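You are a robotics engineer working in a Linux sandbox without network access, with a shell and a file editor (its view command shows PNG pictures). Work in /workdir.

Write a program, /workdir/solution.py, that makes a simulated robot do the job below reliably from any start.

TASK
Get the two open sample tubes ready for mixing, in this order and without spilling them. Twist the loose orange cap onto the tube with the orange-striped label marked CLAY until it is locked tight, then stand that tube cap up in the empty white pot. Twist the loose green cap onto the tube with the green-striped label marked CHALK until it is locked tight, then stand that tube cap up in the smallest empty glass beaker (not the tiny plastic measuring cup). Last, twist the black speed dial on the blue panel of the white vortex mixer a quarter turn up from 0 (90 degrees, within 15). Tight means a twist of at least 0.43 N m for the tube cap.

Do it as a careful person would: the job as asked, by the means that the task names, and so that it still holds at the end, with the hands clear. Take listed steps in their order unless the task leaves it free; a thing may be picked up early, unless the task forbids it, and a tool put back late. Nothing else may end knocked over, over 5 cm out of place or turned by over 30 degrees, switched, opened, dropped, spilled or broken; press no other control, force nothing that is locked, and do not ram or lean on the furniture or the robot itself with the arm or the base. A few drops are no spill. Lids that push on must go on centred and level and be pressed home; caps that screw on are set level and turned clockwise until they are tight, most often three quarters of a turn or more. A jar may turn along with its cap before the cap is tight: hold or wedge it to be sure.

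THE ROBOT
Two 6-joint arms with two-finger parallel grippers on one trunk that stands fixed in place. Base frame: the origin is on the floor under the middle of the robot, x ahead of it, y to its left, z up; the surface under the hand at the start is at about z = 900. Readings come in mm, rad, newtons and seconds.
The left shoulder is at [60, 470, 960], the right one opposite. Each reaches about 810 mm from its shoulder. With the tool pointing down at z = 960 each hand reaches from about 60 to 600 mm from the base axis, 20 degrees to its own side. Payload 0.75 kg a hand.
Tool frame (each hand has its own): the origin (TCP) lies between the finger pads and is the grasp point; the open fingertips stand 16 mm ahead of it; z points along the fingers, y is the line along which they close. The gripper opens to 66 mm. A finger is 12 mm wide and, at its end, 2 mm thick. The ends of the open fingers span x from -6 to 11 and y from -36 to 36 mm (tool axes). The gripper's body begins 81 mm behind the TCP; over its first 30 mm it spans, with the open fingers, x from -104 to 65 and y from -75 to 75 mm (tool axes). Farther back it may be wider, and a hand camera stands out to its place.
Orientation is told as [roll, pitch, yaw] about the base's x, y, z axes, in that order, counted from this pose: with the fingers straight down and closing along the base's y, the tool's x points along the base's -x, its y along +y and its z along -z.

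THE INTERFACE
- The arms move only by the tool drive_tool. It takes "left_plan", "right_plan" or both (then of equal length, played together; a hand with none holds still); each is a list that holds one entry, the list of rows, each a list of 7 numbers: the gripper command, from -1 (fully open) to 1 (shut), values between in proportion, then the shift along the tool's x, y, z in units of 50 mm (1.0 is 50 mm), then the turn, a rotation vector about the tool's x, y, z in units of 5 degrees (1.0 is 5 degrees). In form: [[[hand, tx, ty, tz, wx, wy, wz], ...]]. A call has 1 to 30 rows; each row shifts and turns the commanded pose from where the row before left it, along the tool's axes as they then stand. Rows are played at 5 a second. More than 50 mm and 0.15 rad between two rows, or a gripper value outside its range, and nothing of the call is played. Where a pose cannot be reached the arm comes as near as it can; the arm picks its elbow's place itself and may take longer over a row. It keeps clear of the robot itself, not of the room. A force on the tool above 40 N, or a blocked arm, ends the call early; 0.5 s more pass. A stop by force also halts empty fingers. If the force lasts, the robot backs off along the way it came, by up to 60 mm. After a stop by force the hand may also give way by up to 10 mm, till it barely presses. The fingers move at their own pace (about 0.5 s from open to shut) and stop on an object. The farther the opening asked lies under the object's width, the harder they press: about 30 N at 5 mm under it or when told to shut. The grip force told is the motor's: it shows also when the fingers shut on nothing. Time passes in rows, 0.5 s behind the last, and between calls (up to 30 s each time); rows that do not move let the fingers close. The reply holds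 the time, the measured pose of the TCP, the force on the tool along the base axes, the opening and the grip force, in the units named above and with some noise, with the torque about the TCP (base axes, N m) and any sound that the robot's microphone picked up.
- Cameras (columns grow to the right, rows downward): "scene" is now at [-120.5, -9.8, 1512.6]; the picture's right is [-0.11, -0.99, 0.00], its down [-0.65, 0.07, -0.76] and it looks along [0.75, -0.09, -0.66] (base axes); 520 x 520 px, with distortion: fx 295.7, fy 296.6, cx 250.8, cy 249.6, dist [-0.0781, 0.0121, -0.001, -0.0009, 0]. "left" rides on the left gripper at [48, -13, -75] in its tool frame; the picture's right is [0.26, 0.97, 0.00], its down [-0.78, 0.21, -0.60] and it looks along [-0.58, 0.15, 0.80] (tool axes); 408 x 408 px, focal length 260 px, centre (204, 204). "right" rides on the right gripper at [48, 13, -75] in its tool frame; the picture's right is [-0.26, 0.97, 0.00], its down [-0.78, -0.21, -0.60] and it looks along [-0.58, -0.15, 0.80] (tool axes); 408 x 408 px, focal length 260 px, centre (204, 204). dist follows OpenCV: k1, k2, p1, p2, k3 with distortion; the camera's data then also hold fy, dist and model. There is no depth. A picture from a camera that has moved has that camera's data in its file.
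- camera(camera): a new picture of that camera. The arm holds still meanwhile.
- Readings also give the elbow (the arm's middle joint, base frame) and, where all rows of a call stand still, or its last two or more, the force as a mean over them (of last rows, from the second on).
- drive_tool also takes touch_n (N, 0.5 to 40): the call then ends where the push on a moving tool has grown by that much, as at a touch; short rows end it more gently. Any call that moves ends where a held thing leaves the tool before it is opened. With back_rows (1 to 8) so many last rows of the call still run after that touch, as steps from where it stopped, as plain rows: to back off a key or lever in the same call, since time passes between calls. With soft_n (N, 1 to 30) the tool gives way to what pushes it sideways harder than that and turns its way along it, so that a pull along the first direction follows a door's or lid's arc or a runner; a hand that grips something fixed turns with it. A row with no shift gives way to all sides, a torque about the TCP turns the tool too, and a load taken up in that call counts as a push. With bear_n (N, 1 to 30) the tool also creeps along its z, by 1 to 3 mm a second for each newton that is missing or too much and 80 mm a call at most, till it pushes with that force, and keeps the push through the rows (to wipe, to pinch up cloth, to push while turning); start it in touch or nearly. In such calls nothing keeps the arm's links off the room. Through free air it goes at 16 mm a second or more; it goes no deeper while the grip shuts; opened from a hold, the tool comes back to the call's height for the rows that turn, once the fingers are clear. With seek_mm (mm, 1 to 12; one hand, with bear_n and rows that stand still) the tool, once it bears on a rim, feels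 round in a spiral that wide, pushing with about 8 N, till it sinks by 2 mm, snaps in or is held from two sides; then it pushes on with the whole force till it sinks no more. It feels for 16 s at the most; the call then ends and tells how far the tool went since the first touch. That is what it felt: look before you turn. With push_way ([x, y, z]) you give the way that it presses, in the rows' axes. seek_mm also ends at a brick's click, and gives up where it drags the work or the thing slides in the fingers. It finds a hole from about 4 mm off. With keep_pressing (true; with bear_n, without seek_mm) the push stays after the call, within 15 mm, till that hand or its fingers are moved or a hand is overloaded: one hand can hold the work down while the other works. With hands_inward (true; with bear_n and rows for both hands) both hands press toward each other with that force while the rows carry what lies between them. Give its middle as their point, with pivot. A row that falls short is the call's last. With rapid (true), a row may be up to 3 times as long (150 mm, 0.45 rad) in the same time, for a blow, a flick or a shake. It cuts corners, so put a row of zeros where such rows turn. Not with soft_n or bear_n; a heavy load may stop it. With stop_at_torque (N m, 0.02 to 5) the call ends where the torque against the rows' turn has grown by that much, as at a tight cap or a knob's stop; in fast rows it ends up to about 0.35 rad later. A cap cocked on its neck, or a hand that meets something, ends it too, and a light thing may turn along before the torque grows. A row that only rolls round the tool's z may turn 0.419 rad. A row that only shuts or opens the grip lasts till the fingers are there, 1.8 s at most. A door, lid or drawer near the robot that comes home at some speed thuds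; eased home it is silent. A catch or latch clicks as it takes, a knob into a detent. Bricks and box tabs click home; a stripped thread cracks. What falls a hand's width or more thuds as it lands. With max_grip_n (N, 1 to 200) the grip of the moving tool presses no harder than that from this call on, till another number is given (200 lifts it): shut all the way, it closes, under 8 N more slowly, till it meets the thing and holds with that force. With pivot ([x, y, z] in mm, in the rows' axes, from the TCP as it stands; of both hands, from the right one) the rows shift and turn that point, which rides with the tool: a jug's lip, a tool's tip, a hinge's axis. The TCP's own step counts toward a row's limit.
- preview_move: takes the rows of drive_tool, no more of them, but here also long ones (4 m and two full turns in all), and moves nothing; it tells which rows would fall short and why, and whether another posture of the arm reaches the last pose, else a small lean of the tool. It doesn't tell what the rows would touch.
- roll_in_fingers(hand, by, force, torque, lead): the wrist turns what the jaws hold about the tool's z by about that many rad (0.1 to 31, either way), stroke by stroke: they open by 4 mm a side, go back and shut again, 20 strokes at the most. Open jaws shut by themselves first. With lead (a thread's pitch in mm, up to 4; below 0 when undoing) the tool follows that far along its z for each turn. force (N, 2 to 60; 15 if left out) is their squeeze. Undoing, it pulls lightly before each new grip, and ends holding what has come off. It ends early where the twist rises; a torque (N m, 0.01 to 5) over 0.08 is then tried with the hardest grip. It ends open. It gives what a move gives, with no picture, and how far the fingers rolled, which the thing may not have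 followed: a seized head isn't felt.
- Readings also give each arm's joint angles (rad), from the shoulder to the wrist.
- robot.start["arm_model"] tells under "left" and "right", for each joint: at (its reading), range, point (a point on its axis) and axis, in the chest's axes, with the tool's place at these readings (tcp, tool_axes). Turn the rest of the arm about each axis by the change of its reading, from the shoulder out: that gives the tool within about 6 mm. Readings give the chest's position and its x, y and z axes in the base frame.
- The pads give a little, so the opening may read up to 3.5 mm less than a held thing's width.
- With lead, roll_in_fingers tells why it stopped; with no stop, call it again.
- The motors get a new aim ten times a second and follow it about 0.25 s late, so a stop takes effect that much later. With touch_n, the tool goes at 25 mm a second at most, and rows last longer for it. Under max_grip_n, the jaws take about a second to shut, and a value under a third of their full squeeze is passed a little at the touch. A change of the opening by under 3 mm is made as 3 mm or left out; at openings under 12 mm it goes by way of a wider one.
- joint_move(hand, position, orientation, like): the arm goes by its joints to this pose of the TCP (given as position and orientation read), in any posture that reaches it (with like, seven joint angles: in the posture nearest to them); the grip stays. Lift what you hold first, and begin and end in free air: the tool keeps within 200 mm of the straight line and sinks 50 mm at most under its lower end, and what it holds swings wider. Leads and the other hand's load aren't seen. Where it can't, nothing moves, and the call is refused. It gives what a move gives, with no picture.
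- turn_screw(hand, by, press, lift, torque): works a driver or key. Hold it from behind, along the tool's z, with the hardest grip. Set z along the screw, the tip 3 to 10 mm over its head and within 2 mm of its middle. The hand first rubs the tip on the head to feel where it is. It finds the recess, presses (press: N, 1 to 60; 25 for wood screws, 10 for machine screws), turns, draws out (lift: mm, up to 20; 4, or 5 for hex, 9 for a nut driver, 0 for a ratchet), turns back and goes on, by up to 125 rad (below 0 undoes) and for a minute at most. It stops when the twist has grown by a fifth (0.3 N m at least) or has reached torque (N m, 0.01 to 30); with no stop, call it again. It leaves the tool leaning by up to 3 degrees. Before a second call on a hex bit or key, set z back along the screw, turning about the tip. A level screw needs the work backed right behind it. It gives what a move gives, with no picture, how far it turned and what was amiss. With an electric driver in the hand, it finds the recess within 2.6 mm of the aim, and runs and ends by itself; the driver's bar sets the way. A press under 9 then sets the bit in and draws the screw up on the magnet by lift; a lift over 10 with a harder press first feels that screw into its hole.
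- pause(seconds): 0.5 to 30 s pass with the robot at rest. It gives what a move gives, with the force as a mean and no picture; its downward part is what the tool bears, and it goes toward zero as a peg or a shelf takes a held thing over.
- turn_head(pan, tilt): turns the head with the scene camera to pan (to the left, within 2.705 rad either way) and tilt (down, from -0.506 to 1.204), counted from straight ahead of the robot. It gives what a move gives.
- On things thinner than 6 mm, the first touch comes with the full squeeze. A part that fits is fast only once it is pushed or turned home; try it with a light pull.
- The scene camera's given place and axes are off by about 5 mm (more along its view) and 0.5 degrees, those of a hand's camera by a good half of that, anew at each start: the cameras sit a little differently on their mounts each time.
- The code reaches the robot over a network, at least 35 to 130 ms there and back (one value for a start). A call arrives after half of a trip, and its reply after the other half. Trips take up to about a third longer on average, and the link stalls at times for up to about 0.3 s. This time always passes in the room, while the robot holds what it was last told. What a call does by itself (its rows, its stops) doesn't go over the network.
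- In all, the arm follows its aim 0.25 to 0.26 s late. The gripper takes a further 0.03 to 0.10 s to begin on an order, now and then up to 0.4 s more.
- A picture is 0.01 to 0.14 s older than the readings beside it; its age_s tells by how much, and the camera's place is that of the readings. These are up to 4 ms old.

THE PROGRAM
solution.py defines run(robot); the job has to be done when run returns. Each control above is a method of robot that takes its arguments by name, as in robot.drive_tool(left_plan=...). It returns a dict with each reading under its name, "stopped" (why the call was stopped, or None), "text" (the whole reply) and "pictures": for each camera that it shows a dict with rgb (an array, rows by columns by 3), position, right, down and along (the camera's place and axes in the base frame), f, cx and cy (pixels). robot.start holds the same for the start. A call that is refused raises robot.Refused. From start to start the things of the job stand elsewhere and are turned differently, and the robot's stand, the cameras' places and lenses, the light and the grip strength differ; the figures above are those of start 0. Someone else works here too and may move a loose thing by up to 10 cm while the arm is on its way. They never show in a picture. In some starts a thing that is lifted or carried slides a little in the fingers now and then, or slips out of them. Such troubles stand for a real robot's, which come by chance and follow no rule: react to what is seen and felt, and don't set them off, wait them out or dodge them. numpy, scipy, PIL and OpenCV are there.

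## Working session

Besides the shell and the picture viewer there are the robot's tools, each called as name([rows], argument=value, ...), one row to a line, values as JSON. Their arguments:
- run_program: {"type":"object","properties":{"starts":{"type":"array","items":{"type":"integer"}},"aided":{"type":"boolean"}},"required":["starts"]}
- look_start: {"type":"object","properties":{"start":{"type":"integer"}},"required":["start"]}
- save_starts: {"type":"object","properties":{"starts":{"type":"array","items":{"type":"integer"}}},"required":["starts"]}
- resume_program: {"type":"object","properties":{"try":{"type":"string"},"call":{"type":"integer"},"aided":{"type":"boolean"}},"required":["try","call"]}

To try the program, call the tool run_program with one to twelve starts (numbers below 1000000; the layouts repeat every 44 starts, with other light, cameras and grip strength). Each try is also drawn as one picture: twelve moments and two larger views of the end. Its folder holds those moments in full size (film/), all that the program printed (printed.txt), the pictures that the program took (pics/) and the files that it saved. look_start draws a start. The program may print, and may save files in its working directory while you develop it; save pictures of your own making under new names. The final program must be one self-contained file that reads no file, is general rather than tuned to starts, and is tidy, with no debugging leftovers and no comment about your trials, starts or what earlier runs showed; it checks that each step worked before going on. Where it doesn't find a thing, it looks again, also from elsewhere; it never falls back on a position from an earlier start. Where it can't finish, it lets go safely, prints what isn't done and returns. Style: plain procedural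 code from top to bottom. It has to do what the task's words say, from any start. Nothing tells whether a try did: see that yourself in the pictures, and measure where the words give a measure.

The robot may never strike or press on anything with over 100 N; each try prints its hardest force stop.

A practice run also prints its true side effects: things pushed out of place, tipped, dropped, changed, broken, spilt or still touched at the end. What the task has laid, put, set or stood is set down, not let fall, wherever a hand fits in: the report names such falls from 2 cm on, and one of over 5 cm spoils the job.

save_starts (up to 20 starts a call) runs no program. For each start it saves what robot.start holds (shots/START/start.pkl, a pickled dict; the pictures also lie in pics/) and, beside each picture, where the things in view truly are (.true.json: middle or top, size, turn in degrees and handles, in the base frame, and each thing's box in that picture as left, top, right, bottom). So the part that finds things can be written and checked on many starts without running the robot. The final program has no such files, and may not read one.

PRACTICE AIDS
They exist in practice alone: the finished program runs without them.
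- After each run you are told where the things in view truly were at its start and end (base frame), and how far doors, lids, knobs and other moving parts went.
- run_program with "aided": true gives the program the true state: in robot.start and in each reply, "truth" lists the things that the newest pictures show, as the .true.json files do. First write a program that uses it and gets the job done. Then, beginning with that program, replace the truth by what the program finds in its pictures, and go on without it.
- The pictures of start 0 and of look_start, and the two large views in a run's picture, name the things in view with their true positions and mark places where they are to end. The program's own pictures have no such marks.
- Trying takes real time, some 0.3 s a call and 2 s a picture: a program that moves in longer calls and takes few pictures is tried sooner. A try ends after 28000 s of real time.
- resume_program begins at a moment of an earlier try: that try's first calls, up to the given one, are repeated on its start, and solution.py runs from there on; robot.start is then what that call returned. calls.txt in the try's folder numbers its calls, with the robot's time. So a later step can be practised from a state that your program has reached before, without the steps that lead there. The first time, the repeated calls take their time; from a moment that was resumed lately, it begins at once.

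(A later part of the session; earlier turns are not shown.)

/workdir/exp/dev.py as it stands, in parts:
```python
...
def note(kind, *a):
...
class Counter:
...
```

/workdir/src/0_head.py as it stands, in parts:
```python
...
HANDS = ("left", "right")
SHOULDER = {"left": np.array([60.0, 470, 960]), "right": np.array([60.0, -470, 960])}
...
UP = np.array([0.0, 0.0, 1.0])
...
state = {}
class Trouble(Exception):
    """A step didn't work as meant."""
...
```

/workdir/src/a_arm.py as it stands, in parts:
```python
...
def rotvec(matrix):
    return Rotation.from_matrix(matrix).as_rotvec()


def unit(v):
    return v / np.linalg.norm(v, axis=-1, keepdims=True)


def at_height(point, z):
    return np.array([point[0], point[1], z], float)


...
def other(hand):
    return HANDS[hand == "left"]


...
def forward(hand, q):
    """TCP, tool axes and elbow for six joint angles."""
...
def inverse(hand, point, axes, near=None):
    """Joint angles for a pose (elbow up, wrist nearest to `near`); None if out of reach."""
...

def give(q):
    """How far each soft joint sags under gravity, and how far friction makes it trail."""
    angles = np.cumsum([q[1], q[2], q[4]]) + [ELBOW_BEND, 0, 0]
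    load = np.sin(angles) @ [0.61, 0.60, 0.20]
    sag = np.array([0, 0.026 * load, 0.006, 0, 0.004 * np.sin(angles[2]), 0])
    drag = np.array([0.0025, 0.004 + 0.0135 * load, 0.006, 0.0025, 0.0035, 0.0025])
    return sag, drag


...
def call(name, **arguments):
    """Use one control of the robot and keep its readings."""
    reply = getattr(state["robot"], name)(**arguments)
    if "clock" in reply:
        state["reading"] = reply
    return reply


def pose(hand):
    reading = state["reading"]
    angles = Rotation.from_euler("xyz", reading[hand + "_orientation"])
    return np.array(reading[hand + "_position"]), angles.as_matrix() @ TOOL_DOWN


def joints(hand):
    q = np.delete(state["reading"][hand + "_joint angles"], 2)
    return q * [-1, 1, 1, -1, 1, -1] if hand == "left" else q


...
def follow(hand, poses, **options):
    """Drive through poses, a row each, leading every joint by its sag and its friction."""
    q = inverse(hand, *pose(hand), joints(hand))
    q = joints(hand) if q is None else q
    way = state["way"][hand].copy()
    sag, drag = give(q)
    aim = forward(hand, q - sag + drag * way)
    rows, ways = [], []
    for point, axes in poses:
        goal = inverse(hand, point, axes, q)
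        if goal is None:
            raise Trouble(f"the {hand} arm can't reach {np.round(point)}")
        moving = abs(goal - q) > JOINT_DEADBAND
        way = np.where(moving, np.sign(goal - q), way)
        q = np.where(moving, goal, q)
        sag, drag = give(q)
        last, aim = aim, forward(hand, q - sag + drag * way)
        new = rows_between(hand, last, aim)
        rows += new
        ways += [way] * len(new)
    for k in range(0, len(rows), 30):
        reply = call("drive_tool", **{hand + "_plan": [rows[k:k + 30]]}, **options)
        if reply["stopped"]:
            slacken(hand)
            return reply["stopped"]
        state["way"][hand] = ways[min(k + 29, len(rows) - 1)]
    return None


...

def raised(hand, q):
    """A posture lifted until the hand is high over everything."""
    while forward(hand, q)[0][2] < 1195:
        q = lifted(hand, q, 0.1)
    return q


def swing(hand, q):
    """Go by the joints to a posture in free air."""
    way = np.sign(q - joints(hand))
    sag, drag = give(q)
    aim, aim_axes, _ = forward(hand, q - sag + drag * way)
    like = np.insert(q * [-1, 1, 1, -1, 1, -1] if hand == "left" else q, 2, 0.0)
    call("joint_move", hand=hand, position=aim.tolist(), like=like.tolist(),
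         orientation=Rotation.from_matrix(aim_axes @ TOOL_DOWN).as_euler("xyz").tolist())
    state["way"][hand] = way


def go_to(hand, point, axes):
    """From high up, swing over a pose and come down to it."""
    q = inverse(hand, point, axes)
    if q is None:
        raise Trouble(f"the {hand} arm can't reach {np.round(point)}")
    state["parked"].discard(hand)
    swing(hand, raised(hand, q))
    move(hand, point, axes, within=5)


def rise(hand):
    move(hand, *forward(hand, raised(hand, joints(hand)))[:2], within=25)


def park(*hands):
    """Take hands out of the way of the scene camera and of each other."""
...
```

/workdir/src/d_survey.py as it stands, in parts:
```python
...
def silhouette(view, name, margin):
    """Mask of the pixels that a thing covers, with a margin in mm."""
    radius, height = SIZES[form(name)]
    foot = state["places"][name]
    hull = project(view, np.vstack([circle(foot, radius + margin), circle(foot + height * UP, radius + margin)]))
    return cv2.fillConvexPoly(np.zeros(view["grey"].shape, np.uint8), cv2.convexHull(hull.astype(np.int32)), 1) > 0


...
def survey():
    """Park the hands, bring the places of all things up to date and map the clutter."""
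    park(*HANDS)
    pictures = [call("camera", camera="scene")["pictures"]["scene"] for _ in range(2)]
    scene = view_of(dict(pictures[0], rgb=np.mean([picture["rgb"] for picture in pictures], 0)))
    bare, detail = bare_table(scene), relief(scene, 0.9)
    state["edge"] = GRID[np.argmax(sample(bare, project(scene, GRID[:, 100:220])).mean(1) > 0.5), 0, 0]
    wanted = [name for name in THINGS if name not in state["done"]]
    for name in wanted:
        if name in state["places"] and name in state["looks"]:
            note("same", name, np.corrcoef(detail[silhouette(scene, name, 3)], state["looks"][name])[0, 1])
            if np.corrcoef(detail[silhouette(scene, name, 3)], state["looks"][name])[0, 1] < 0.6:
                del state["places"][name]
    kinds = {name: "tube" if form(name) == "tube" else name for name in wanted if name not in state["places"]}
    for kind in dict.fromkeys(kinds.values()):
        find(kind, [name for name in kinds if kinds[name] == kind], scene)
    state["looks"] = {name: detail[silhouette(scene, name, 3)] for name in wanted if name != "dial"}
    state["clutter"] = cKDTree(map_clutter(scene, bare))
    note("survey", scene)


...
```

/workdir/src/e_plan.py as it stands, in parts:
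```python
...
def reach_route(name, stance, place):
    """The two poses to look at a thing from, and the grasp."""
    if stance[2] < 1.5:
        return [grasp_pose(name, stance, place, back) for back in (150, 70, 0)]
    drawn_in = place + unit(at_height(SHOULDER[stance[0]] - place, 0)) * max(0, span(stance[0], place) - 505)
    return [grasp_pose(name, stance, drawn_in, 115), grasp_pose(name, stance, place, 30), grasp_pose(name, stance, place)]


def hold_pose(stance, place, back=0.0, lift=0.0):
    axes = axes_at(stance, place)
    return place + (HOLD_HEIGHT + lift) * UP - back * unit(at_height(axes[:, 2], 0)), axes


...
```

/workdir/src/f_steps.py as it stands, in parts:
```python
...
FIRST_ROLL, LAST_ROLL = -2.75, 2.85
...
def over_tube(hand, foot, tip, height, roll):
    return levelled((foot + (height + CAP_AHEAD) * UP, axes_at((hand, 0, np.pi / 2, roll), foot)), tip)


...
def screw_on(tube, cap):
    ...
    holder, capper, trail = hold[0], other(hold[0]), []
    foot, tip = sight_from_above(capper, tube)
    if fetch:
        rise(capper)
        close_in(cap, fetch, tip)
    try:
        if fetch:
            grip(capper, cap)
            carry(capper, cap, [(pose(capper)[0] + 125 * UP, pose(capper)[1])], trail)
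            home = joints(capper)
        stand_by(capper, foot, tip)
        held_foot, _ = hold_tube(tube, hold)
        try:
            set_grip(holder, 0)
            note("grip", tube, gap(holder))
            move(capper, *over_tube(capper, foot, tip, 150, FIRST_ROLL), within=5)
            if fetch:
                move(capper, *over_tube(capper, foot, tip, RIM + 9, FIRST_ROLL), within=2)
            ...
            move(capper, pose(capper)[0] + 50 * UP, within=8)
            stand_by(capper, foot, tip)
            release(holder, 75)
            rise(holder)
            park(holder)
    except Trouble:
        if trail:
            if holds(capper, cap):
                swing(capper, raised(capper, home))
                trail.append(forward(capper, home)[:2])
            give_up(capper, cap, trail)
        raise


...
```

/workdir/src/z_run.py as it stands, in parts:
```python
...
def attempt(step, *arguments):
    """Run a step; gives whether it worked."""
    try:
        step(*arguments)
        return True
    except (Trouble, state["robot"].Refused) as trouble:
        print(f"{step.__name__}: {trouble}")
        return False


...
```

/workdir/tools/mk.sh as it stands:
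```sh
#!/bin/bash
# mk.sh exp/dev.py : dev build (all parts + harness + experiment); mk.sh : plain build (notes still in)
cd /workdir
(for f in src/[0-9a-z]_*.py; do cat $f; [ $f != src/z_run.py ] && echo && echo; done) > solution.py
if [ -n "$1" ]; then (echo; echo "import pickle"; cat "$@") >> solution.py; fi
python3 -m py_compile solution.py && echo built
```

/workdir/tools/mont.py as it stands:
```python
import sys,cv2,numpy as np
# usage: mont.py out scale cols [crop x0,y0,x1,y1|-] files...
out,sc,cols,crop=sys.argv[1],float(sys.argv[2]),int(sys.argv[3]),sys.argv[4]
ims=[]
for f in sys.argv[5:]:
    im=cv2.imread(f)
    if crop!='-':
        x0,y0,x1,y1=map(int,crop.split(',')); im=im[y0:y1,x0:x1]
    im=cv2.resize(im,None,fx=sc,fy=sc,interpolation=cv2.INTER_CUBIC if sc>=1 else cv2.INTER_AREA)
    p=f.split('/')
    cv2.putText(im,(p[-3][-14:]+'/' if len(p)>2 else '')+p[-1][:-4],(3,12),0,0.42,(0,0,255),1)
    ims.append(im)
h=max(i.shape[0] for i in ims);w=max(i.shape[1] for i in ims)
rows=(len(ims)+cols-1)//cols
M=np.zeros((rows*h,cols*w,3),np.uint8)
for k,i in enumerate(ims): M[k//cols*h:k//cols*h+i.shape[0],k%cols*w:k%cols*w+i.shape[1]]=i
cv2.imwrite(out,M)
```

View /workdir/runs/026_start42/film.png

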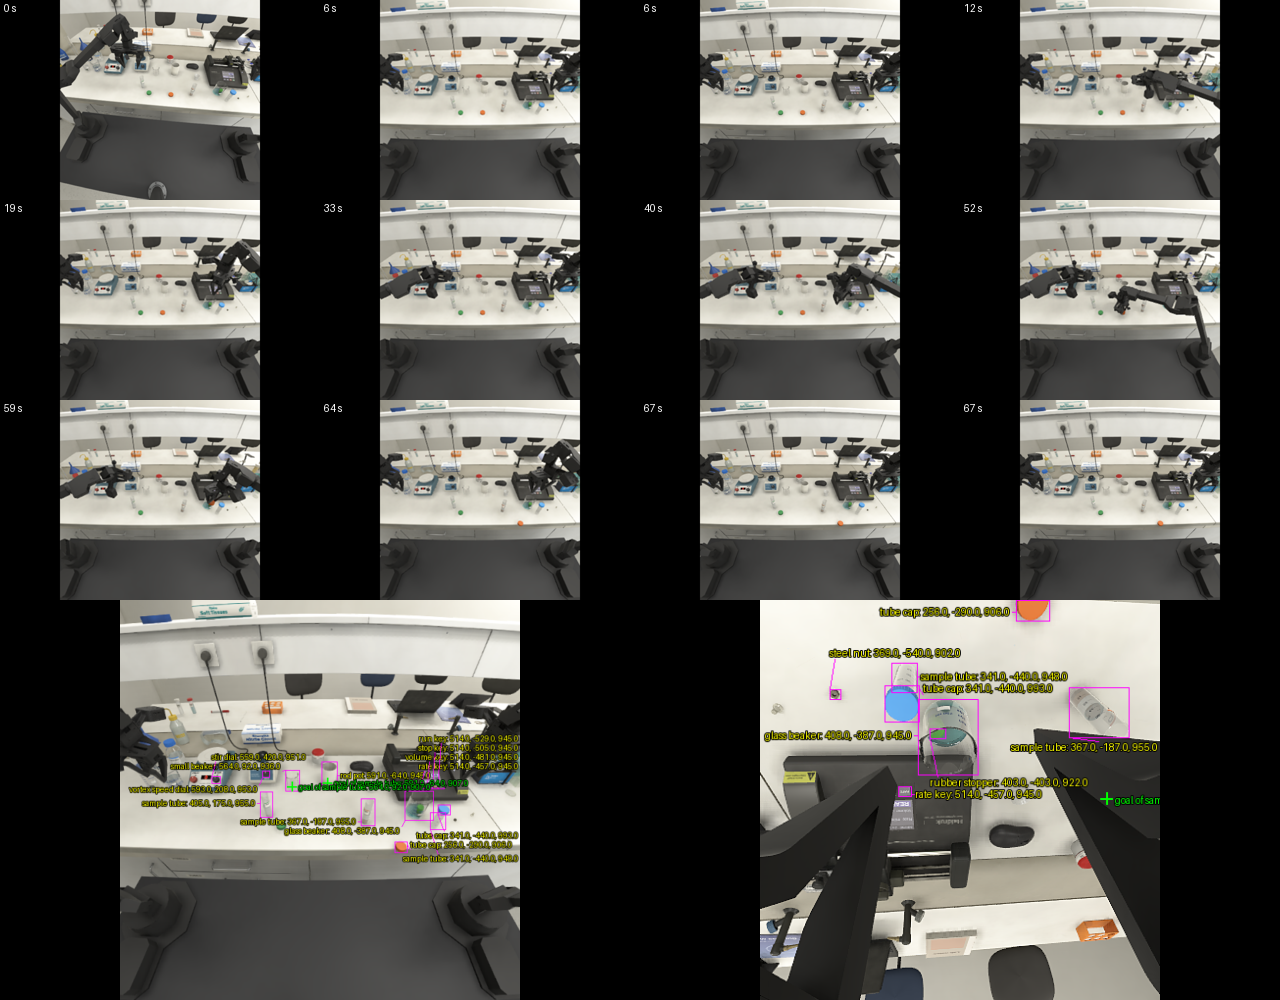

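```bash
cd /workdir; cat > exp/p1.py <<'E'
def run(robot):
    c=Counter(robot); state.update(robot=c,reading=robot.start,grip={'left':-.75,'right':1.},way={h:np.zeros(6) for h in HANDS},parked=set(),capped=set())
    np.set_printoptions(precision=2,suppress=True)
    foot=np.array([373,-190,903.]); st=('left',0,.08,0)
    q=inverse('left',*hold_pose(st,foot,65,12)); r=raised('left',q); print(q,r,forward('left',r)[0],joints('left'),pose('right')[0])
    def t(tag,h,q):
        try: swing(h,q); print(tag,'ok',pose(h)[0],joints(h))
        except robot.Refused as e: print(tag,e)
    t('direct','left',r)
    park('left'); t('from park','left',r)
    for d in (.3,.2,.1):
        park('left'); state['parked']=set(); t('q0+%s'%d,'left',r+[d,0,0,0,0,0])
    state['parked']=set(); park('left','right'); t('other parked','left',r)
E
tools/mk.sh exp/dev.py exp/p1.py
```

```text
built
```

resume_program(try="026_start42", call=38)

```text
start 42: the program ran to its end; ended at 66 s after 11 calls; force stops 0; side effects: tube clay/cap is still touched; picture: runs/027_start42/film.png
truly, at the start (base frame, mm): sample tube middle [367.0, -187.0, 955.0], turned -148.0 degrees; rod pot middle [591.0, -64.0, 945.0], turned 154.0 degrees; sample tube middle [405.0, 175.0, 955.0], turned -32.0 degrees; small beaker middle [564.0, 92.0, 936.0], turned 9.0 degrees; vortex speed dial middle [593.0, 208.0, 953.0], turned to 0.0 degrees (shut 0.0, open 180.0); tube cap middle [341.0, -440.0, 993.0], turned -110.0 degrees; sample tube middle [341.0, -440.0, 948.0], turned -110.0 degrees; glass beaker middle [408.0, -387.0, 945.0], turned -115.0 degrees; rubber stopper middle [403.0, -403.0, 922.0], turned -90.0 degrees; steel nut middle [369.0, -540.0, 902.0], turned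 -75.0 degrees; tube cap middle [350.0, 120.0, 906.0], turned -90.0 degrees; rate key middle [514.0, -457.0, 945.0], slid to -0.0 (shut 0.0, open 2.0); volume key middle [514.0, -481.0, 945.0], slid to -0.0 (shut 0.0, open 2.0); stop key middle [514.0, -505.0, 945.0], slid to -0.0 (shut 0.0, open 2.0); run key middle [514.0, -529.0, 945.0], slid to -0.0 (shut 0.0, open 2.0); syringe tip cap middle [390.0, -622.0, 908.0], turned -90.0 degrees
truly, at the end (base frame, mm): sample tube middle [367.0, -187.0, 955.0], turned -148.0 degrees; rod pot middle [591.0, -64.0, 945.0], turned 154.0 degrees; sample tube middle [405.0, 175.0, 955.0], turned -32.0 degrees; small beaker middle [564.0, 92.0, 936.0], turned 9.0 degrees; vortex speed dial middle [593.0, 208.0, 953.0], turned to 0.0 degrees (shut 0.0, open 180.0); tube cap middle [277.0, -398.0, 1190.0], turned -127.0 degrees; tube cap middle [341.0, -440.0, 993.0], turned -110.0 degrees; sample tube middle [341.0, -440.0, 948.0], turned -110.0 degrees; glass beaker middle [408.0, -387.0, 945.0], turned -115.0 degrees; steel nut middle [369.0, -540.0, 902.0], turned -75.0 degrees; rate key middle [514.0, -457.0, 945.0], slid to -0.0 (shut 0.0, open 2.0); volume key middle [514.0, -481.0, 945.0], slid to -0.0 (shut 0.0, open 2.0); stop key middle [514.0, -505.0, 945.0], slid to -0.0 (shut 0.0, open 2.0); run key middle [514.0, -529.0, 945.0], slid to -0.0 (shut 0.0, open 2.0); stir dial middle [559.0, 420.0, 951.0], turned to 0.0 degrees (shut 0.0, open 180.0); syringe tip cap middle [390.0, -622.0, 908.0], turned -90.0 degrees
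truly, parts that move: vortex speed dial turns from 0 (shut) to 180 (open) degrees: 0 at the start, 0 to 0 on the way, 0 at the end; rate key slides from 0 (shut) to 2 (open) mm: -0 at the start, -0 to -0 on the way, -0 at the end; volume key slides from 0 (shut) to 2 (open) mm: -0 at the start, -0 to -0 on the way, -0 at the end; stop key slides from 0 (shut) to 2 (open) mm: -0 at the start, -0 to -0 on the way, -0 at the end; run key slides from 0 (shut) to 2 (open) mm: -0 at the start, -0 to -0 on the way, -0 at the end; stir dial turns from 0 (shut) to 180 (open) degrees: 0 at the start, 0 to 0 on the way, 0 at the end; heat dial turns from 0 (shut) to 180 (open) degrees: 0 at the start, 0 to 0 on the way, 0 at the end; dial turns from 0 (shut) to 355 (open) degrees: 0 at the start, 0 to 0 on the way, 0 at the end
[-1.13  0.61  1.57  0.   -0.53  0.  ] [-1.13  0.28  1.57  0.   -0.53  0.  ] [ 326.57  -92.09 1197.4 ] [-0.94 -0.25  1.71  0.72  0.78  2.22] [ 258.8 -289.6 1120.3]
direct it found no way there; nothing moved
from park it found no way there; nothing moved
q0+0.3 it found no way there; nothing moved
q0+0.2 it found no way there; nothing moved
q0+0.1 it found no way there; nothing moved
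other parked it found no way there; nothing moved
```

```bash
cd /workdir; python3 - <<'E'
s=open('src/a_arm.py').read()
old=s[s.index('def swing'):s.index('def go_to')]
new='''def swing(hand, q, height=1195):
    """Go by the joints to a posture in free air, keeping above a height."""
    poses = [pose(hand)]
    for between in np.linspace(joints(hand), q, 200)[:0:-1][::-1]:
        point, axes, _ = forward(hand, between)
        if np.linalg.norm(point - poses[-1][0]) > 36 or np.linalg.norm(rotvec(axes @ poses[-1][1].T)) > 0.115:
            poses.append((point, axes))
    poses = [(at_height(point, max(point[2], min(height, poses[0][0][2]))), axes) for point, axes in poses[1:]]
    stopped = follow(hand, poses + [forward(hand, q)[:2]])
    if stopped:
        raise Trouble(f"the {hand} arm was stopped: {stopped}")


'''
new='''def swing(hand, q):
    """Go by the joints to a posture in free air, no lower than the way's ends."""
    start, goal = pose(hand), forward(hand, q)[:2]
    poses = [start]
    for between in np.linspace(joints(hand), q, 200):
        point, axes, _ = forward(hand, raised(hand, between, min(start[0][2], goal[0][2]) - 15))
        if np.linalg.norm(point - poses[-1][0]) > 36 or np.trace(axes @ poses[-1][1].T) < 1 + 2 * np.cos(0.115):
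            poses.append((point, axes))
    stopped = follow(hand, poses[1:] + [goal])
    note("swing", hand, abs(joints(hand) - q).max()) if abs(joints(hand) - q).max() > 0.1 else 0
    if stopped:
        raise Trouble(f"the {hand} arm was stopped: {stopped}")


'''
s=s.replace(old,new)
s=s.replace('''def raised(hand, q):
    """A posture lifted until the hand is high over everything."""
    while forward(hand, q)[0][2] < 1195:''','''def raised(hand, q, height=1195):
    """A posture lifted until the hand is high over everything."""
    while forward(hand, q)[0][2] < height:''')
s=s.replace('''    reply = getattr(state["robot"], name)(**arguments)
''','''    try:
        reply = getattr(state["robot"], name)(**arguments)
    except state["robot"].Refused as refusal:
        raise Trouble(f"the robot refused: {refusal}") from None
''')
open('src/a_arm.py','w').write(s)
s=open('src/z_run.py').read()
s=s.replace('except (Trouble, state["robot"].Refused) as trouble','except Trouble as trouble')
open('src/z_run.py','w').write(s)
s=open('src/d_survey.py').read()
old=s[s.index('            note("same"'):s.index('                del state["places"][name]')]
s=s.replace(old,'''            area = silhouette(scene, name, 3)
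            note("same", name, np.corrcoef(detail[area], state["looks"][name][area])[0, 1])
            if np.corrcoef(detail[area], state["looks"][name][area])[0, 1] < 0.6:
''')
s=s.replace('{name: detail[silhouette(scene, name, 3)] for name in wanted if name != "dial"}','{name: detail for name in wanted if name != "dial"}')
s=s.replace('''    note("survey", scene)
''','''    park(*HANDS)
    note("survey", scene)
''')
open('src/d_survey.py','w').write(s)
s=open('src/f_steps.py').read()
s=s.replace('''    rise(hand)
    point, axes = over_tube(hand, foot, tip, 200, FIRST_ROLL)
    q = inverse(hand, point + 150 * unit(at_height(SHOULDER[hand] - foot, 0)), axes)
    swing(hand, q)
''','''    aside = foot + 90 * unit(at_height(foot - SHOULDER[other(hand)], 0))
    swing(hand, posture(hand, *over_tube(hand, aside, tip, 170, FIRST_ROLL)))
''')
s=s.replace('''(pose(capper)[0] + 125 * UP, pose(capper)[1])], trail)
            home = joints(capper)''','''reach_route(cap, fetch, pose(capper)[0] + 5 * UP)[0]], trail)
            home = joints(capper)''').replace('[reach_route(cap, fetch, pose(capper)[0] + 5 * UP)[0]]','[reach_route(cap, fetch, pose(capper)[0] + 10 * UP)[0]]')
s=s.replace('''                swing(capper, raised(capper, home))
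                trail.append(forward(capper, home)[:2])
''','''                swing(capper, home)
''')
open('src/f_steps.py','w').write(s)
s=open('src/a_arm.py').read()
s=s.replace('''    q = inverse(hand, point, axes)
    if q is None:
        raise Trouble(f"the {hand} arm can't reach {np.round(point)}")
    state["parked"].discard(hand)
    swing(hand, raised(hand, q))
''','''    state["parked"].discard(hand)
    swing(hand, raised(hand, posture(hand, point, axes)))
''')
s=s.replace('''        goal = inverse(hand, point, axes, q)
        if goal is None:
            raise Trouble(f"the {hand} arm can't reach {np.round(point)}")
''','''        goal = posture(hand, point, axes, q)
''')
s=s.replace('''def give(q):''','''def posture(hand, point, axes, near=None):
    """Joint angles for a pose that has to be within reach."""
    q = inverse(hand, point, axes, near)
    if q is None:
        raise Trouble(f"the {hand} arm can't reach {np.round(point)}")
    return q


def give(q):''')
open('src/a_arm.py','w').write(s)
E
cat >> exp/dev.py <<'E'
E
tools/mk.sh exp/dev.py
```

```text
built
```

run_program(starts=[42])

```text
start 42: the program ran to its end; ended at 483 s after 278 calls; force stops 0; side effects: none; picture: runs/028_start42/film.png
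truly, at the start (base frame, mm): sample tube middle [367.0, -187.0, 955.0], turned -148.0 degrees; rod pot middle [591.0, -64.0, 945.0], turned 154.0 degrees; sample tube middle [405.0, 175.0, 955.0], turned -32.0 degrees; small beaker middle [564.0, 92.0, 936.0], turned 9.0 degrees; vortex speed dial middle [593.0, 208.0, 953.0], turned to 0.0 degrees (shut 0.0, open 180.0); tube cap middle [341.0, -440.0, 993.0], turned -110.0 degrees; sample tube middle [341.0, -440.0, 948.0], turned -110.0 degrees; glass beaker middle [408.0, -387.0, 945.0], turned -115.0 degrees; rubber stopper middle [403.0, -403.0, 922.0], turned -90.0 degrees; steel nut middle [369.0, -540.0, 902.0], turned -75.0 degrees; tube cap middle [350.0, 120.0, 906.0], turned -90.0 degrees; rate key middle [514.0, -457.0, 945.0], slid to -0.0 (shut 0.0, open 2.0); volume key middle [514.0, -481.0, 945.0], slid to -0.0 (shut 0.0, open 2.0); stop key middle [514.0, -505.0, 945.0], slid to -0.0 (shut 0.0, open 2.0); run key middle [514.0, -529.0, 945.0], slid to -0.0 (shut 0.0, open 2.0); syringe tip cap middle [390.0, -622.0, 908.0], turned -90.0 degrees
truly, at the end (base frame, mm): sample tube middle [589.0, -71.0, 959.0], turned -135.0 degrees; rod pot middle [591.0, -64.0, 945.0], turned 154.0 degrees; sample tube middle [559.0, 92.0, 959.0], turned -36.0 degrees; small beaker middle [564.0, 92.0, 936.0], turned 9.0 degrees; vortex speed dial middle [593.0, 208.0, 953.0], turned to 93.0 degrees (shut 0.0, open 180.0); tube cap middle [341.0, -440.0, 993.0], turned -110.0 degrees; sample tube middle [341.0, -440.0, 948.0], turned -110.0 degrees; glass beaker middle [408.0, -387.0, 945.0], turned -115.0 degrees; rubber stopper middle [403.0, -403.0, 922.0], turned -90.0 degrees; steel nut middle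 [369.0, -540.0, 902.0], turned -75.0 degrees; rate key middle [514.0, -457.0, 945.0], slid to -0.0 (shut 0.0, open 2.0); volume key middle [514.0, -481.0, 945.0], slid to -0.0 (shut 0.0, open 2.0); stop key middle [514.0, -505.0, 945.0], slid to -0.0 (shut 0.0, open 2.0); run key middle [514.0, -529.0, 945.0], slid to -0.0 (shut 0.0, open 2.0); stir dial middle [559.0, 420.0, 951.0], turned to 0.0 degrees (shut 0.0, open 180.0); syringe tip cap middle [390.0, -622.0, 908.0], turned -90.0 degrees
truly, parts that move: vortex speed dial turns from 0 (shut) to 180 (open) degrees: 0 at the start, 0 to 93 on the way, 93 at the end; rate key slides from 0 (shut) to 2 (open) mm: -0 at the start, -0 to -0 on the way, -0 at the end; volume key slides from 0 (shut) to 2 (open) mm: -0 at the start, -0 to -0 on the way, -0 at the end; stop key slides from 0 (shut) to 2 (open) mm: -0 at the start, -0 to -0 on the way, -0 at the end; run key slides from 0 (shut) to 2 (open) mm: -0 at the start, -0 to -0 on the way, -0 at the end; stir dial turns from 0 (shut) to 180 (open) degrees: 0 at the start, 0 to 0 on the way, 0 at the end; heat dial turns from 0 (shut) to 180 (open) degrees: 0 at the start, 0 to 0 on the way, 0 at the end; dial turns from 0 (shut) to 355 (open) degrees: 0 at the start, 0 to 0 on the way, 0 at the end
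screw_on lost sight of the orange cap
screw_on the CLAY tube isn't where it was
Done.
```

```bash
cd /workdir/runs/028_start42; tail -n +14 dbg.txt | cut -c1-170 | grep -v -E "same|lead"
```

```text
25/54 plan (0.04 None (left 0.00 0.08 0.00) (right 0.00 1.57 0.00))
25/54 stances None ((left 0.00 0.08 0.00) (right 0.00 1.57 0.00))
28/57 measure#6 tube  0.55 [367.6,-193.,902.1] [0.004,0.044] [369.,-190.,903.]
32/64 measure#7 cap  0.94 [352.1,-36.8,897.8] [0.015,0.054] [353.,-42.5,898.5]
34/66 measure#8 cap  0.93 [352.,-35.5,898.2] [0.026,0.063] [352.1,-36.8,897.8]
36/70 grip orange cap right 34.60
42/84 measure#9 side of tube  0.47 [394.1,-199.8,904.5] [0.046,-0.051] [369.,-190.,903.]
44/86 measure#10 side of tube  0.46 [407.3,-207.,902.3] [0.018,-0.072] [394.1,-199.8,904.5]
47/90 grip CLAY tube 16.30
50/93 measure#11 rim  0.16 [413.2,-206.,902.] [0.015,-0.034] [407.3,-207.,902.3]
51/93 measure#12 cap from below  0.40 [409.6,-191.4,1022.4] [0.019,-0.001] [414.6,-205.4,1020.7]
51/93 offset [-4.9,14.9,10.4] [367.4,-192.6,1040.5] 34.20
53/97 measure#13 cap from below  0.20 [418.6,-202.1,1015.] [-0.048,-0.001] [414.,-204.9,1013.7]
53/97 offset [4.,1.3,3.6] [371.8,-207.,1032.2] 34.20
61/118 down [2.1,1.6,0.3]
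64/121 TROUBLE screw_on lost sight of the orange cap
67/126 STEP screw_on (CLAY tube orange cap)
73/133 confirm#14 tube  0.39 [381.9,-183.5,903.9] [0.026,0.029] 0.00
77/139 confirm#15 tube  0.45 [329.2,-446.4,902.9] [0.037,0.055] -0.02
78/141 survey#16 pot[597.,-68.] orang[353.,-42.] green[349.,118.] dial[597.,208.] CHALK[405.,172.] beake[565.,90.] CLAY [341.,-442.]
78/141 plan (20.31 (CLAY tube (right -0.80 0.50 3.14) [320.,-225.,900.]) (left 0.30 0.08 0.00) (right 0.00 1.57 0.00))
78/141 stances (CLAY tube (right -0.80 0.50 3.14) [320.,-225.,900.]) ((left 0.30 0.08 0.00) (right 0.00 1.57 0.00))
81/148 measure#17 tube  0.34 [334.9,-423.8,904.2] [-0.018,0.08] [341.,-442.5,903.]
81/148 TROUBLE screw_on the CLAY tube isn't where it was
84/157 STEP screw_on (CLAY tube orange cap)
90/163 confirm#18 tube  0.42 [381.1,-185.3,904.3] [0.02,0.029] -0.00
91/166 survey#19 pot[597.,-68.] orang[353.,-42.] green[349.,118.] dial[597.,208.] CHALK[405.,172.] beake[565.,90.] CLAY [381.,-182.]
91/166 plan (0.04 None (left 0.00 0.08 0.00) (right 0.00 1.57 0.00))
91/166 stances None ((left 0.00 0.08 0.00) (right 0.00 1.57 0.00))
94/169 measure#20 tube  0.49 [378.2,-185.3,903.3] [0.008,0.04] [381.,-182.5,903.]
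98/176 measure#21 cap  0.94 [350.6,-32.4,897.8] [0.021,0.055] [353.,-42.5,898.5]
100/178 measure#22 cap  0.92 [350.9,-31.9,898.2] [0.029,0.051] [350.6,-32.4,897.8]
102/182 grip orange cap right 34.20
107/195 measure#23 side of tube  0.57 [392.5,-170.7,904.7] [0.009,-0.088] [381.,-182.5,903.]
109/197 measure#24 side of tube  0.56 [394.9,-176.4,906.5] [0.035,-0.05] [392.5,-170.7,904.7]
113/202 grip CLAY tube 23.20
117/205 measure#25 rim  0.58 [395.1,-172.8,904.8] [0.042,-0.008] [394.9,-176.4,906.5]
118/205 measure#26 cap from below  0.52 [391.8,-175.6,1027.3] [-0.002,-0.046] [395.4,-171.1,1023.5]
118/205 offset [-1.2,-4.5,13.] [379.4,-184.9,1041.8] 34.20
120/208 measure#27 cap from below  0.59 [392.4,-172.4,1024.1] [0.002,-0.039] [394.3,-171.,1023.2]
120/208 offset [-1.1,-1.1,9.7] [379.5,-180.2,1037.6] 34.20
122/211 measure#28 cap from below  0.63 [393.5,-173.1,1018.7] [0.02,-0.044] [395.1,-171.7,1017.4]
122/211 offset [-0.,-1.1,4.2] [380.3,-179.6,1030.8] 34.20
124/213 measure#29 cap from below  0.61 [393.9,-173.5,1018.4] [0.033,-0.039] [395.6,-171.7,1018.]
124/213 offset [0.2,-1.,3.8] [380.5,-179.1,1030.1] 34.20
125/216 sunk [1.6,-1.1,-7.] [381.9,-179.2,1019.3]
126/216 reply drive_tool stopped in row 24 (right hand): the torque grew by the amount asked; the commanded pose is stopped in row 24 (right hand): the torque grew by the
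126/223 run stopped in row 24 (right hand): the torque grew by the amount asked; the commanded pose is 1.62 -0.38 [382.1,-181.2,1016.9] 34.20
130/226 deep 20.10
131/228 tight 1.71 0.44 34.20 20.10 [382.1,-181.,1016.9]
132/229 tight 1.78 0.52 34.20 20.10 [382.4,-180.7,1016.6]
133/230 tight 1.82 0.59 34.20 20.10 [382.4,-180.5,1016.6]
144/257 STEP stand_in (CLAY tube pot)
146/257 survey#30 pot[597.,-68.] green[349.,118.] dial[597.,208.] CHALK[405.,172.] beake[565.,90.] CLAY [381.,-182.]
146/257 plan (0.42 None (right -0.55 0.62 3.14) 106 (right -0.30 0.62 3.14))
146/257 stances None ((right -0.55 0.62 3.14) 106 (right -0.30 0.62 3.14))
149/266 measure#31 pot  0.80 [586.1,-57.6,909.] [0.027,0.039] [597.,-67.5,903.]
151/268 measure#32 pot  0.81 [583.3,-60.2,911.6] [0.011,0.071] [586.1,-57.6,909.]
155/274 measure#33 capped tube  0.80 [383.9,-163.5,906.1] [0.011,0.027] [381.,-182.5,903.]
157/277 measure#34 capped tube  0.92 [380.2,-165.5,904.7] [0.014,0.032] [383.9,-163.5,906.1]
160/282 grip CLAY tube right 32.30
165/288 picture#35 
166/290 down [-0.1,0.9,-11.2]
169/294 down [0.2,-0.3,-6.2]
172/296 picture#36 
175/305 STEP screw_on (CHALK tube green cap)
177/305 survey#37 pot[597.,-68.] green[349.,118.] dial[597.,208.] CHALK[405.,172.] beake[565.,90.] CLAY [597.,-68.]
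177/305 plan (1.37 None (right 0.00 0.08 0.00) (left 0.00 1.57 -1.25))
177/305 stances None ((right 0.00 0.08 0.00) (left 0.00 1.57 -1.25))
180/308 measure#38 tube  0.60 [409.1,172.4,902.2] [0.002,-0.053] [405.,172.5,903.]
184/316 measure#39 cap  0.95 [349.6,118.9,899.7] [0.014,-0.039] [349.,117.5,898.5]
186/318 measure#40 cap  0.95 [348.1,120.2,900.8] [0.03,-0.025] [349.6,118.9,899.7]
188/322 grip green cap left 34.20
193/335 measure#41 side of tube  0.39 [388.,188.2,903.7] [0.009,0.038] [405.,172.5,903.]
195/337 measure#42 side of tube  0.50 [390.4,187.2,903.9] [0.019,0.03] [388.,188.2,903.7]
197/340 grip CHALK tube 24.30
200/343 measure#43 rim  0.58 [391.3,188.4,905.5] [0.005,0.037] [390.4,187.2,903.9]
201/343 measure#44 cap from below  0.77 [393.6,183.6,1022.3] [-0.001,0.001] [389.7,188.7,1024.4]
201/343 offset [3.9,-5.1,6.9] [409.6,172.4,1040.] 34.20
203/345 measure#45 cap from below  0.74 [389.7,188.8,1022.] [-0.004,0.007] [389.5,189.,1022.2]
203/345 offset [-0.3,-0.1,6.5] [405.5,177.8,1039.9] 34.20
205/347 measure#46 cap from below  0.74 [389.6,188.7,1018.2] [-0.003,-0.004] [389.7,188.4,1018.3]
205/347 offset [0.2,-0.1,2.8] [405.9,177.6,1036.2] 34.20
207/349 measure#47 cap from below  0.74 [389.7,188.9,1018.3] [-0.005,-0.003] [389.9,188.7,1018.]
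207/349 offset [0.2,-0.,2.9] [406.,177.8,1036.] 34.20
208/352 sunk [-0.1,0.3,-5.8] [405.7,178.1,1027.3]
209/364 run None 2.84 0.03 [402.3,177.1,1021.1] 34.20
212/370 grip green cap left 34.60
213/370 reply drive_tool stopped in row 27 (left hand): the torque grew by the amount asked; the commanded pose is  stopped in row 27 (left hand): the torque grew by the 
213/377 run stopped in row 27 (left hand): the torque grew by the amount asked; the commanded pose is  2.61 -0.33 [400.8,176.6,1015.9] 34.60
220/383 deep 22.00
221/385 tight 2.70 0.49 34.60 21.30 [402.5,177.8,1015.6]
222/386 tight 2.74 0.57 34.60 21.30 [402.5,177.9,1015.6]
235/415 STEP stand_in (CHALK tube beaker)
237/415 survey#48 pot[597.,-68.] dial[597.,208.] CHALK[405.,172.] beake[565.,90.] CLAY [597.,-68.]
237/415 plan (0.00 None (left -0.30 0.70 3.14) 87 (left -0.30 0.70 3.14))
237/415 stances None ((left -0.30 0.70 3.14) 87 (left -0.30 0.70 3.14))
240/423 measure#49 beaker  0.69 [564.2,97.6,903.] [0.059,-0.002] [565.,90.,903.]
242/425 measure#50 beaker  0.60 [560.7,96.3,905.5] [0.054,0.011] [564.2,97.6,903.]
246/430 measure#51 capped tube  0.92 [410.6,181.3,904.3] [0.048,-0.042] [405.,172.5,903.]
248/433 measure#52 capped tube  0.95 [409.5,183.1,904.3] [0.047,-0.039] [410.6,181.3,904.3]
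250/436 grip CHALK tube left 32.70
253/441 picture#53 
254/442 down [1.5,-1.2,-1.2]
256/445 down [0.2,-0.5,-1.2]
259/447 picture#54 
262/455 STEP set_dial ()
264/455 survey#55 pot[597.,-68.] dial[597.,208.] CHALK[565.,90.] beake[565.,90.] CLAY [597.,-68.]
264/455 plan (0.00 (left 0.00 0.00 2.35) 1.57)
264/455 stances (left 0.00 0.00 2.35) 1.57
267/461 measure#56 dial  0.80 [577.3,217.8,955.] [-0.005,0.018] [597.,207.5,953.]
267/461 pointer -4.00
269/463 measure#57 dial  0.79 [584.3,219.8,957.2] [-0.011,-0.016] [578.6,218.2,956.5]
269/463 pointer -2.00
271/466 grip dial left 27.40
275/472 measure#58 dial  0.85 [583.5,215.9,957.5] [-0.014,0.016] [583.9,220.1,956.5]
275/472 pointer 90.00
```

View /workdir/runs/028_start42/film.png

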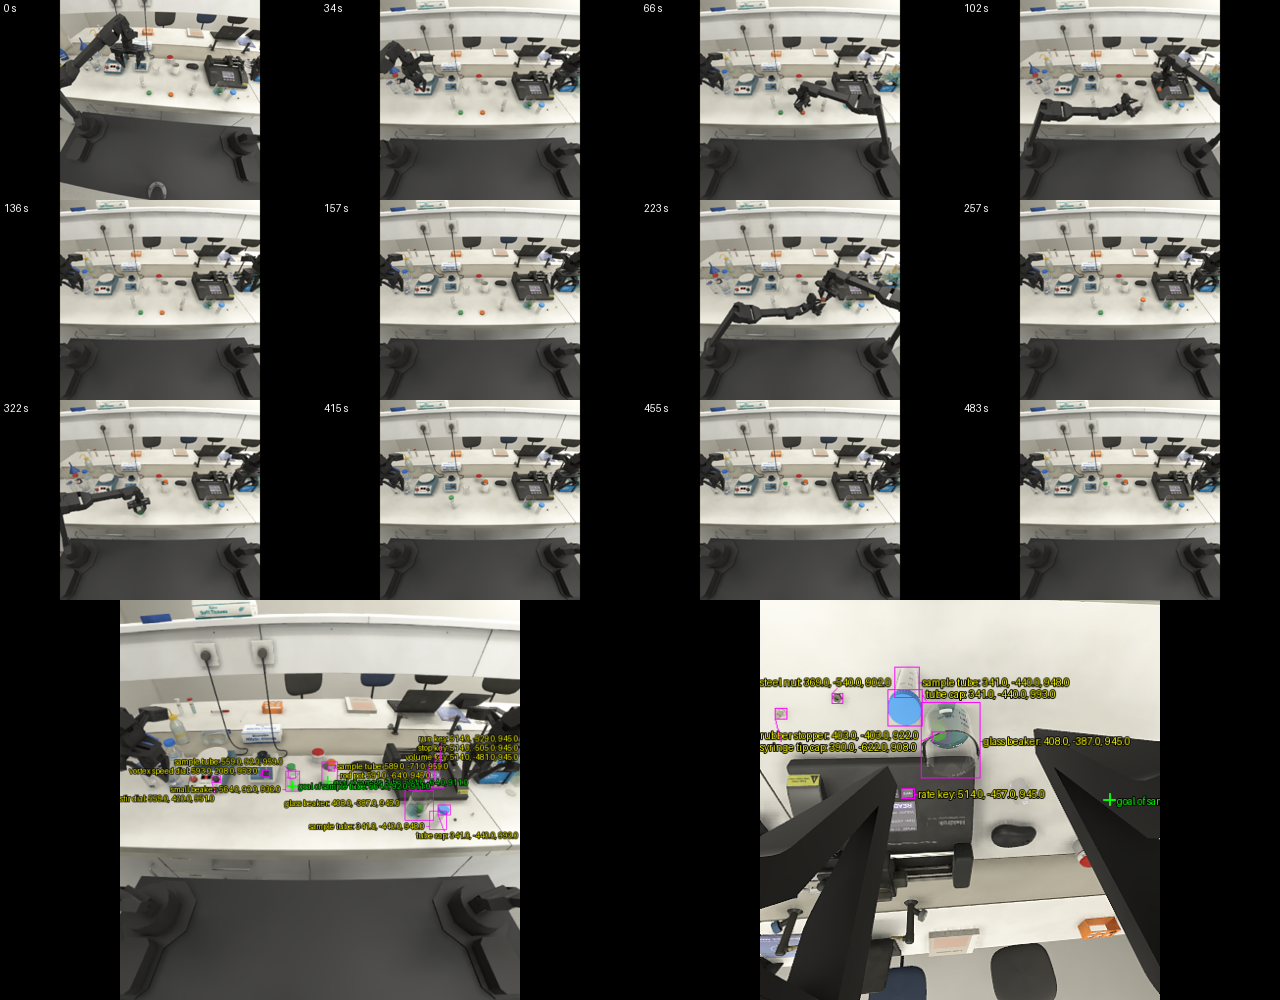

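```bash
cd /workdir; cp -r src tmp/src_v1; d=runs/028_start42/dbg; python3 tools/mont.py tmp/a.png 1 4 - $d/{9,10,11,12,14,15,17,18,23,24,41,42}.png
```

```text
(no output)
```

View /workdir/tmp/a.png

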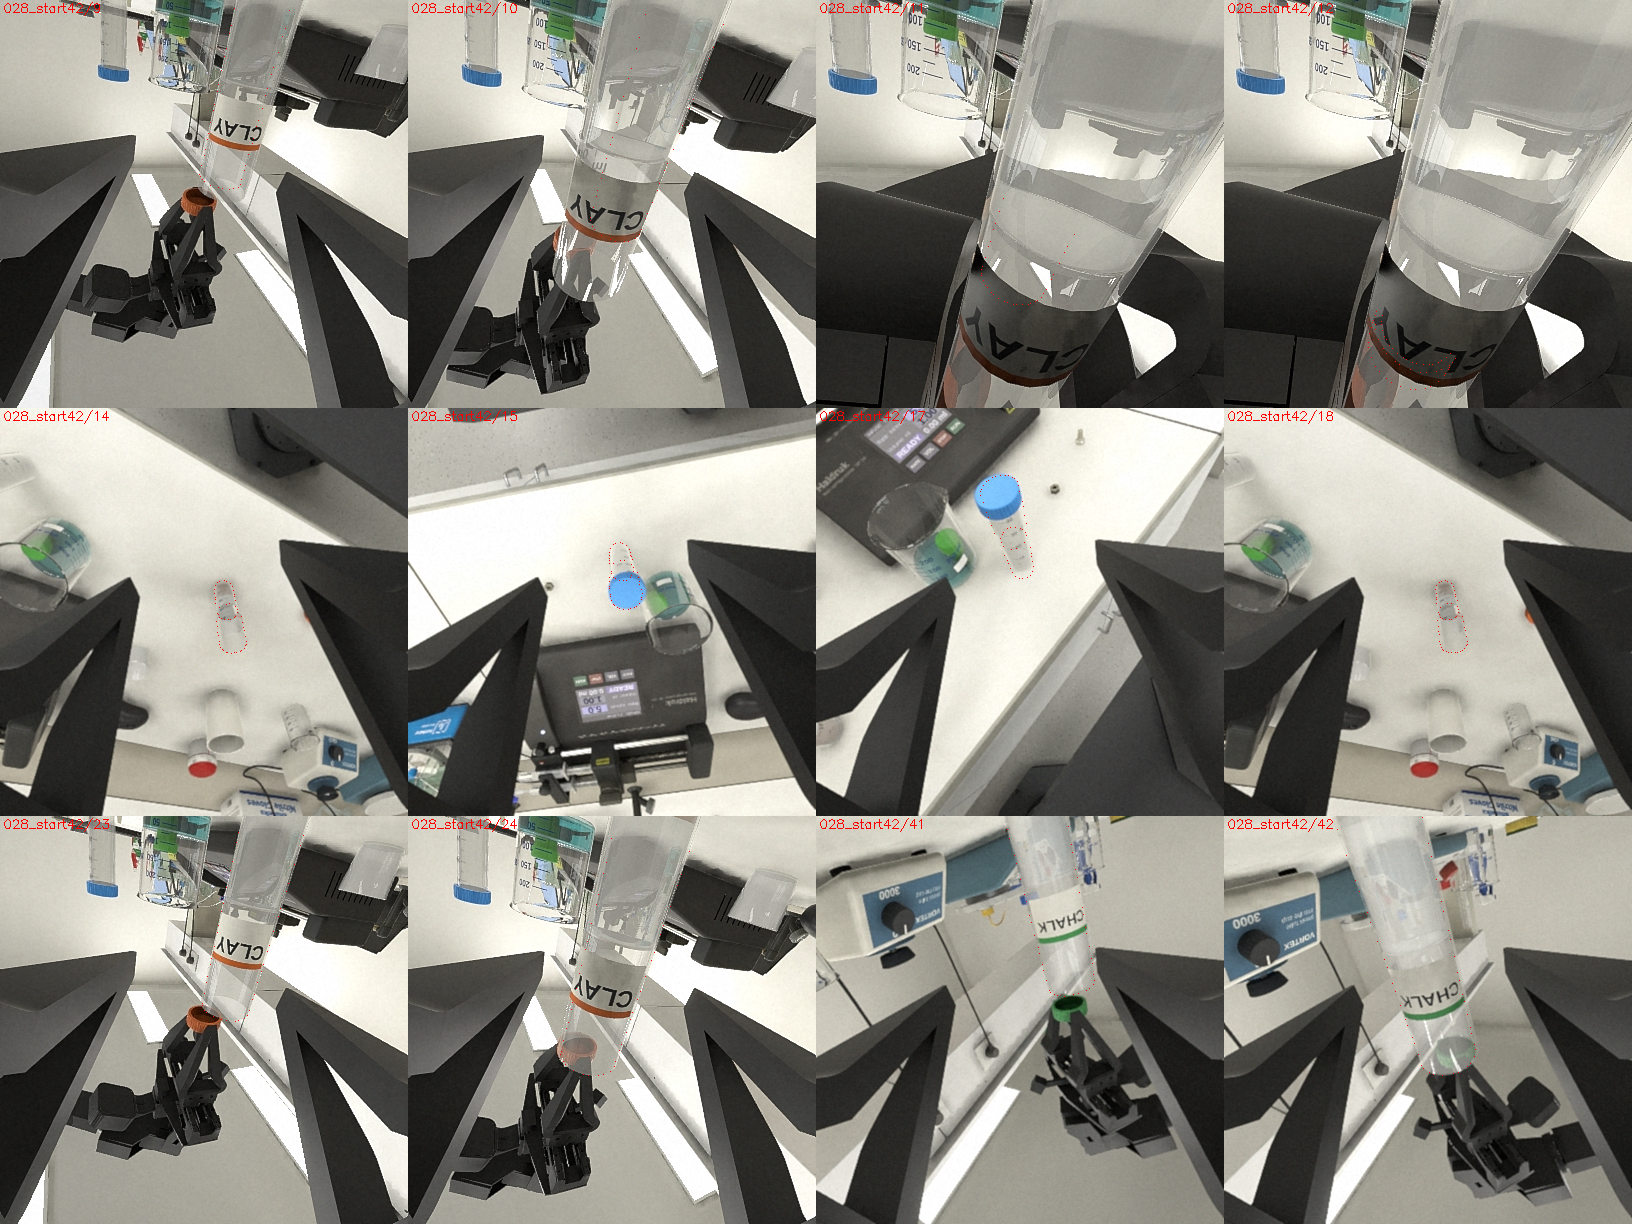

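```bash
cd /workdir; d=runs/028_start42/dbg; python3 tools/mont.py tmp/a.png 1 4 - $d/{25,26,29,47,32,35,36,50,53,54,57,58}.png
```

```text
(no output)
```

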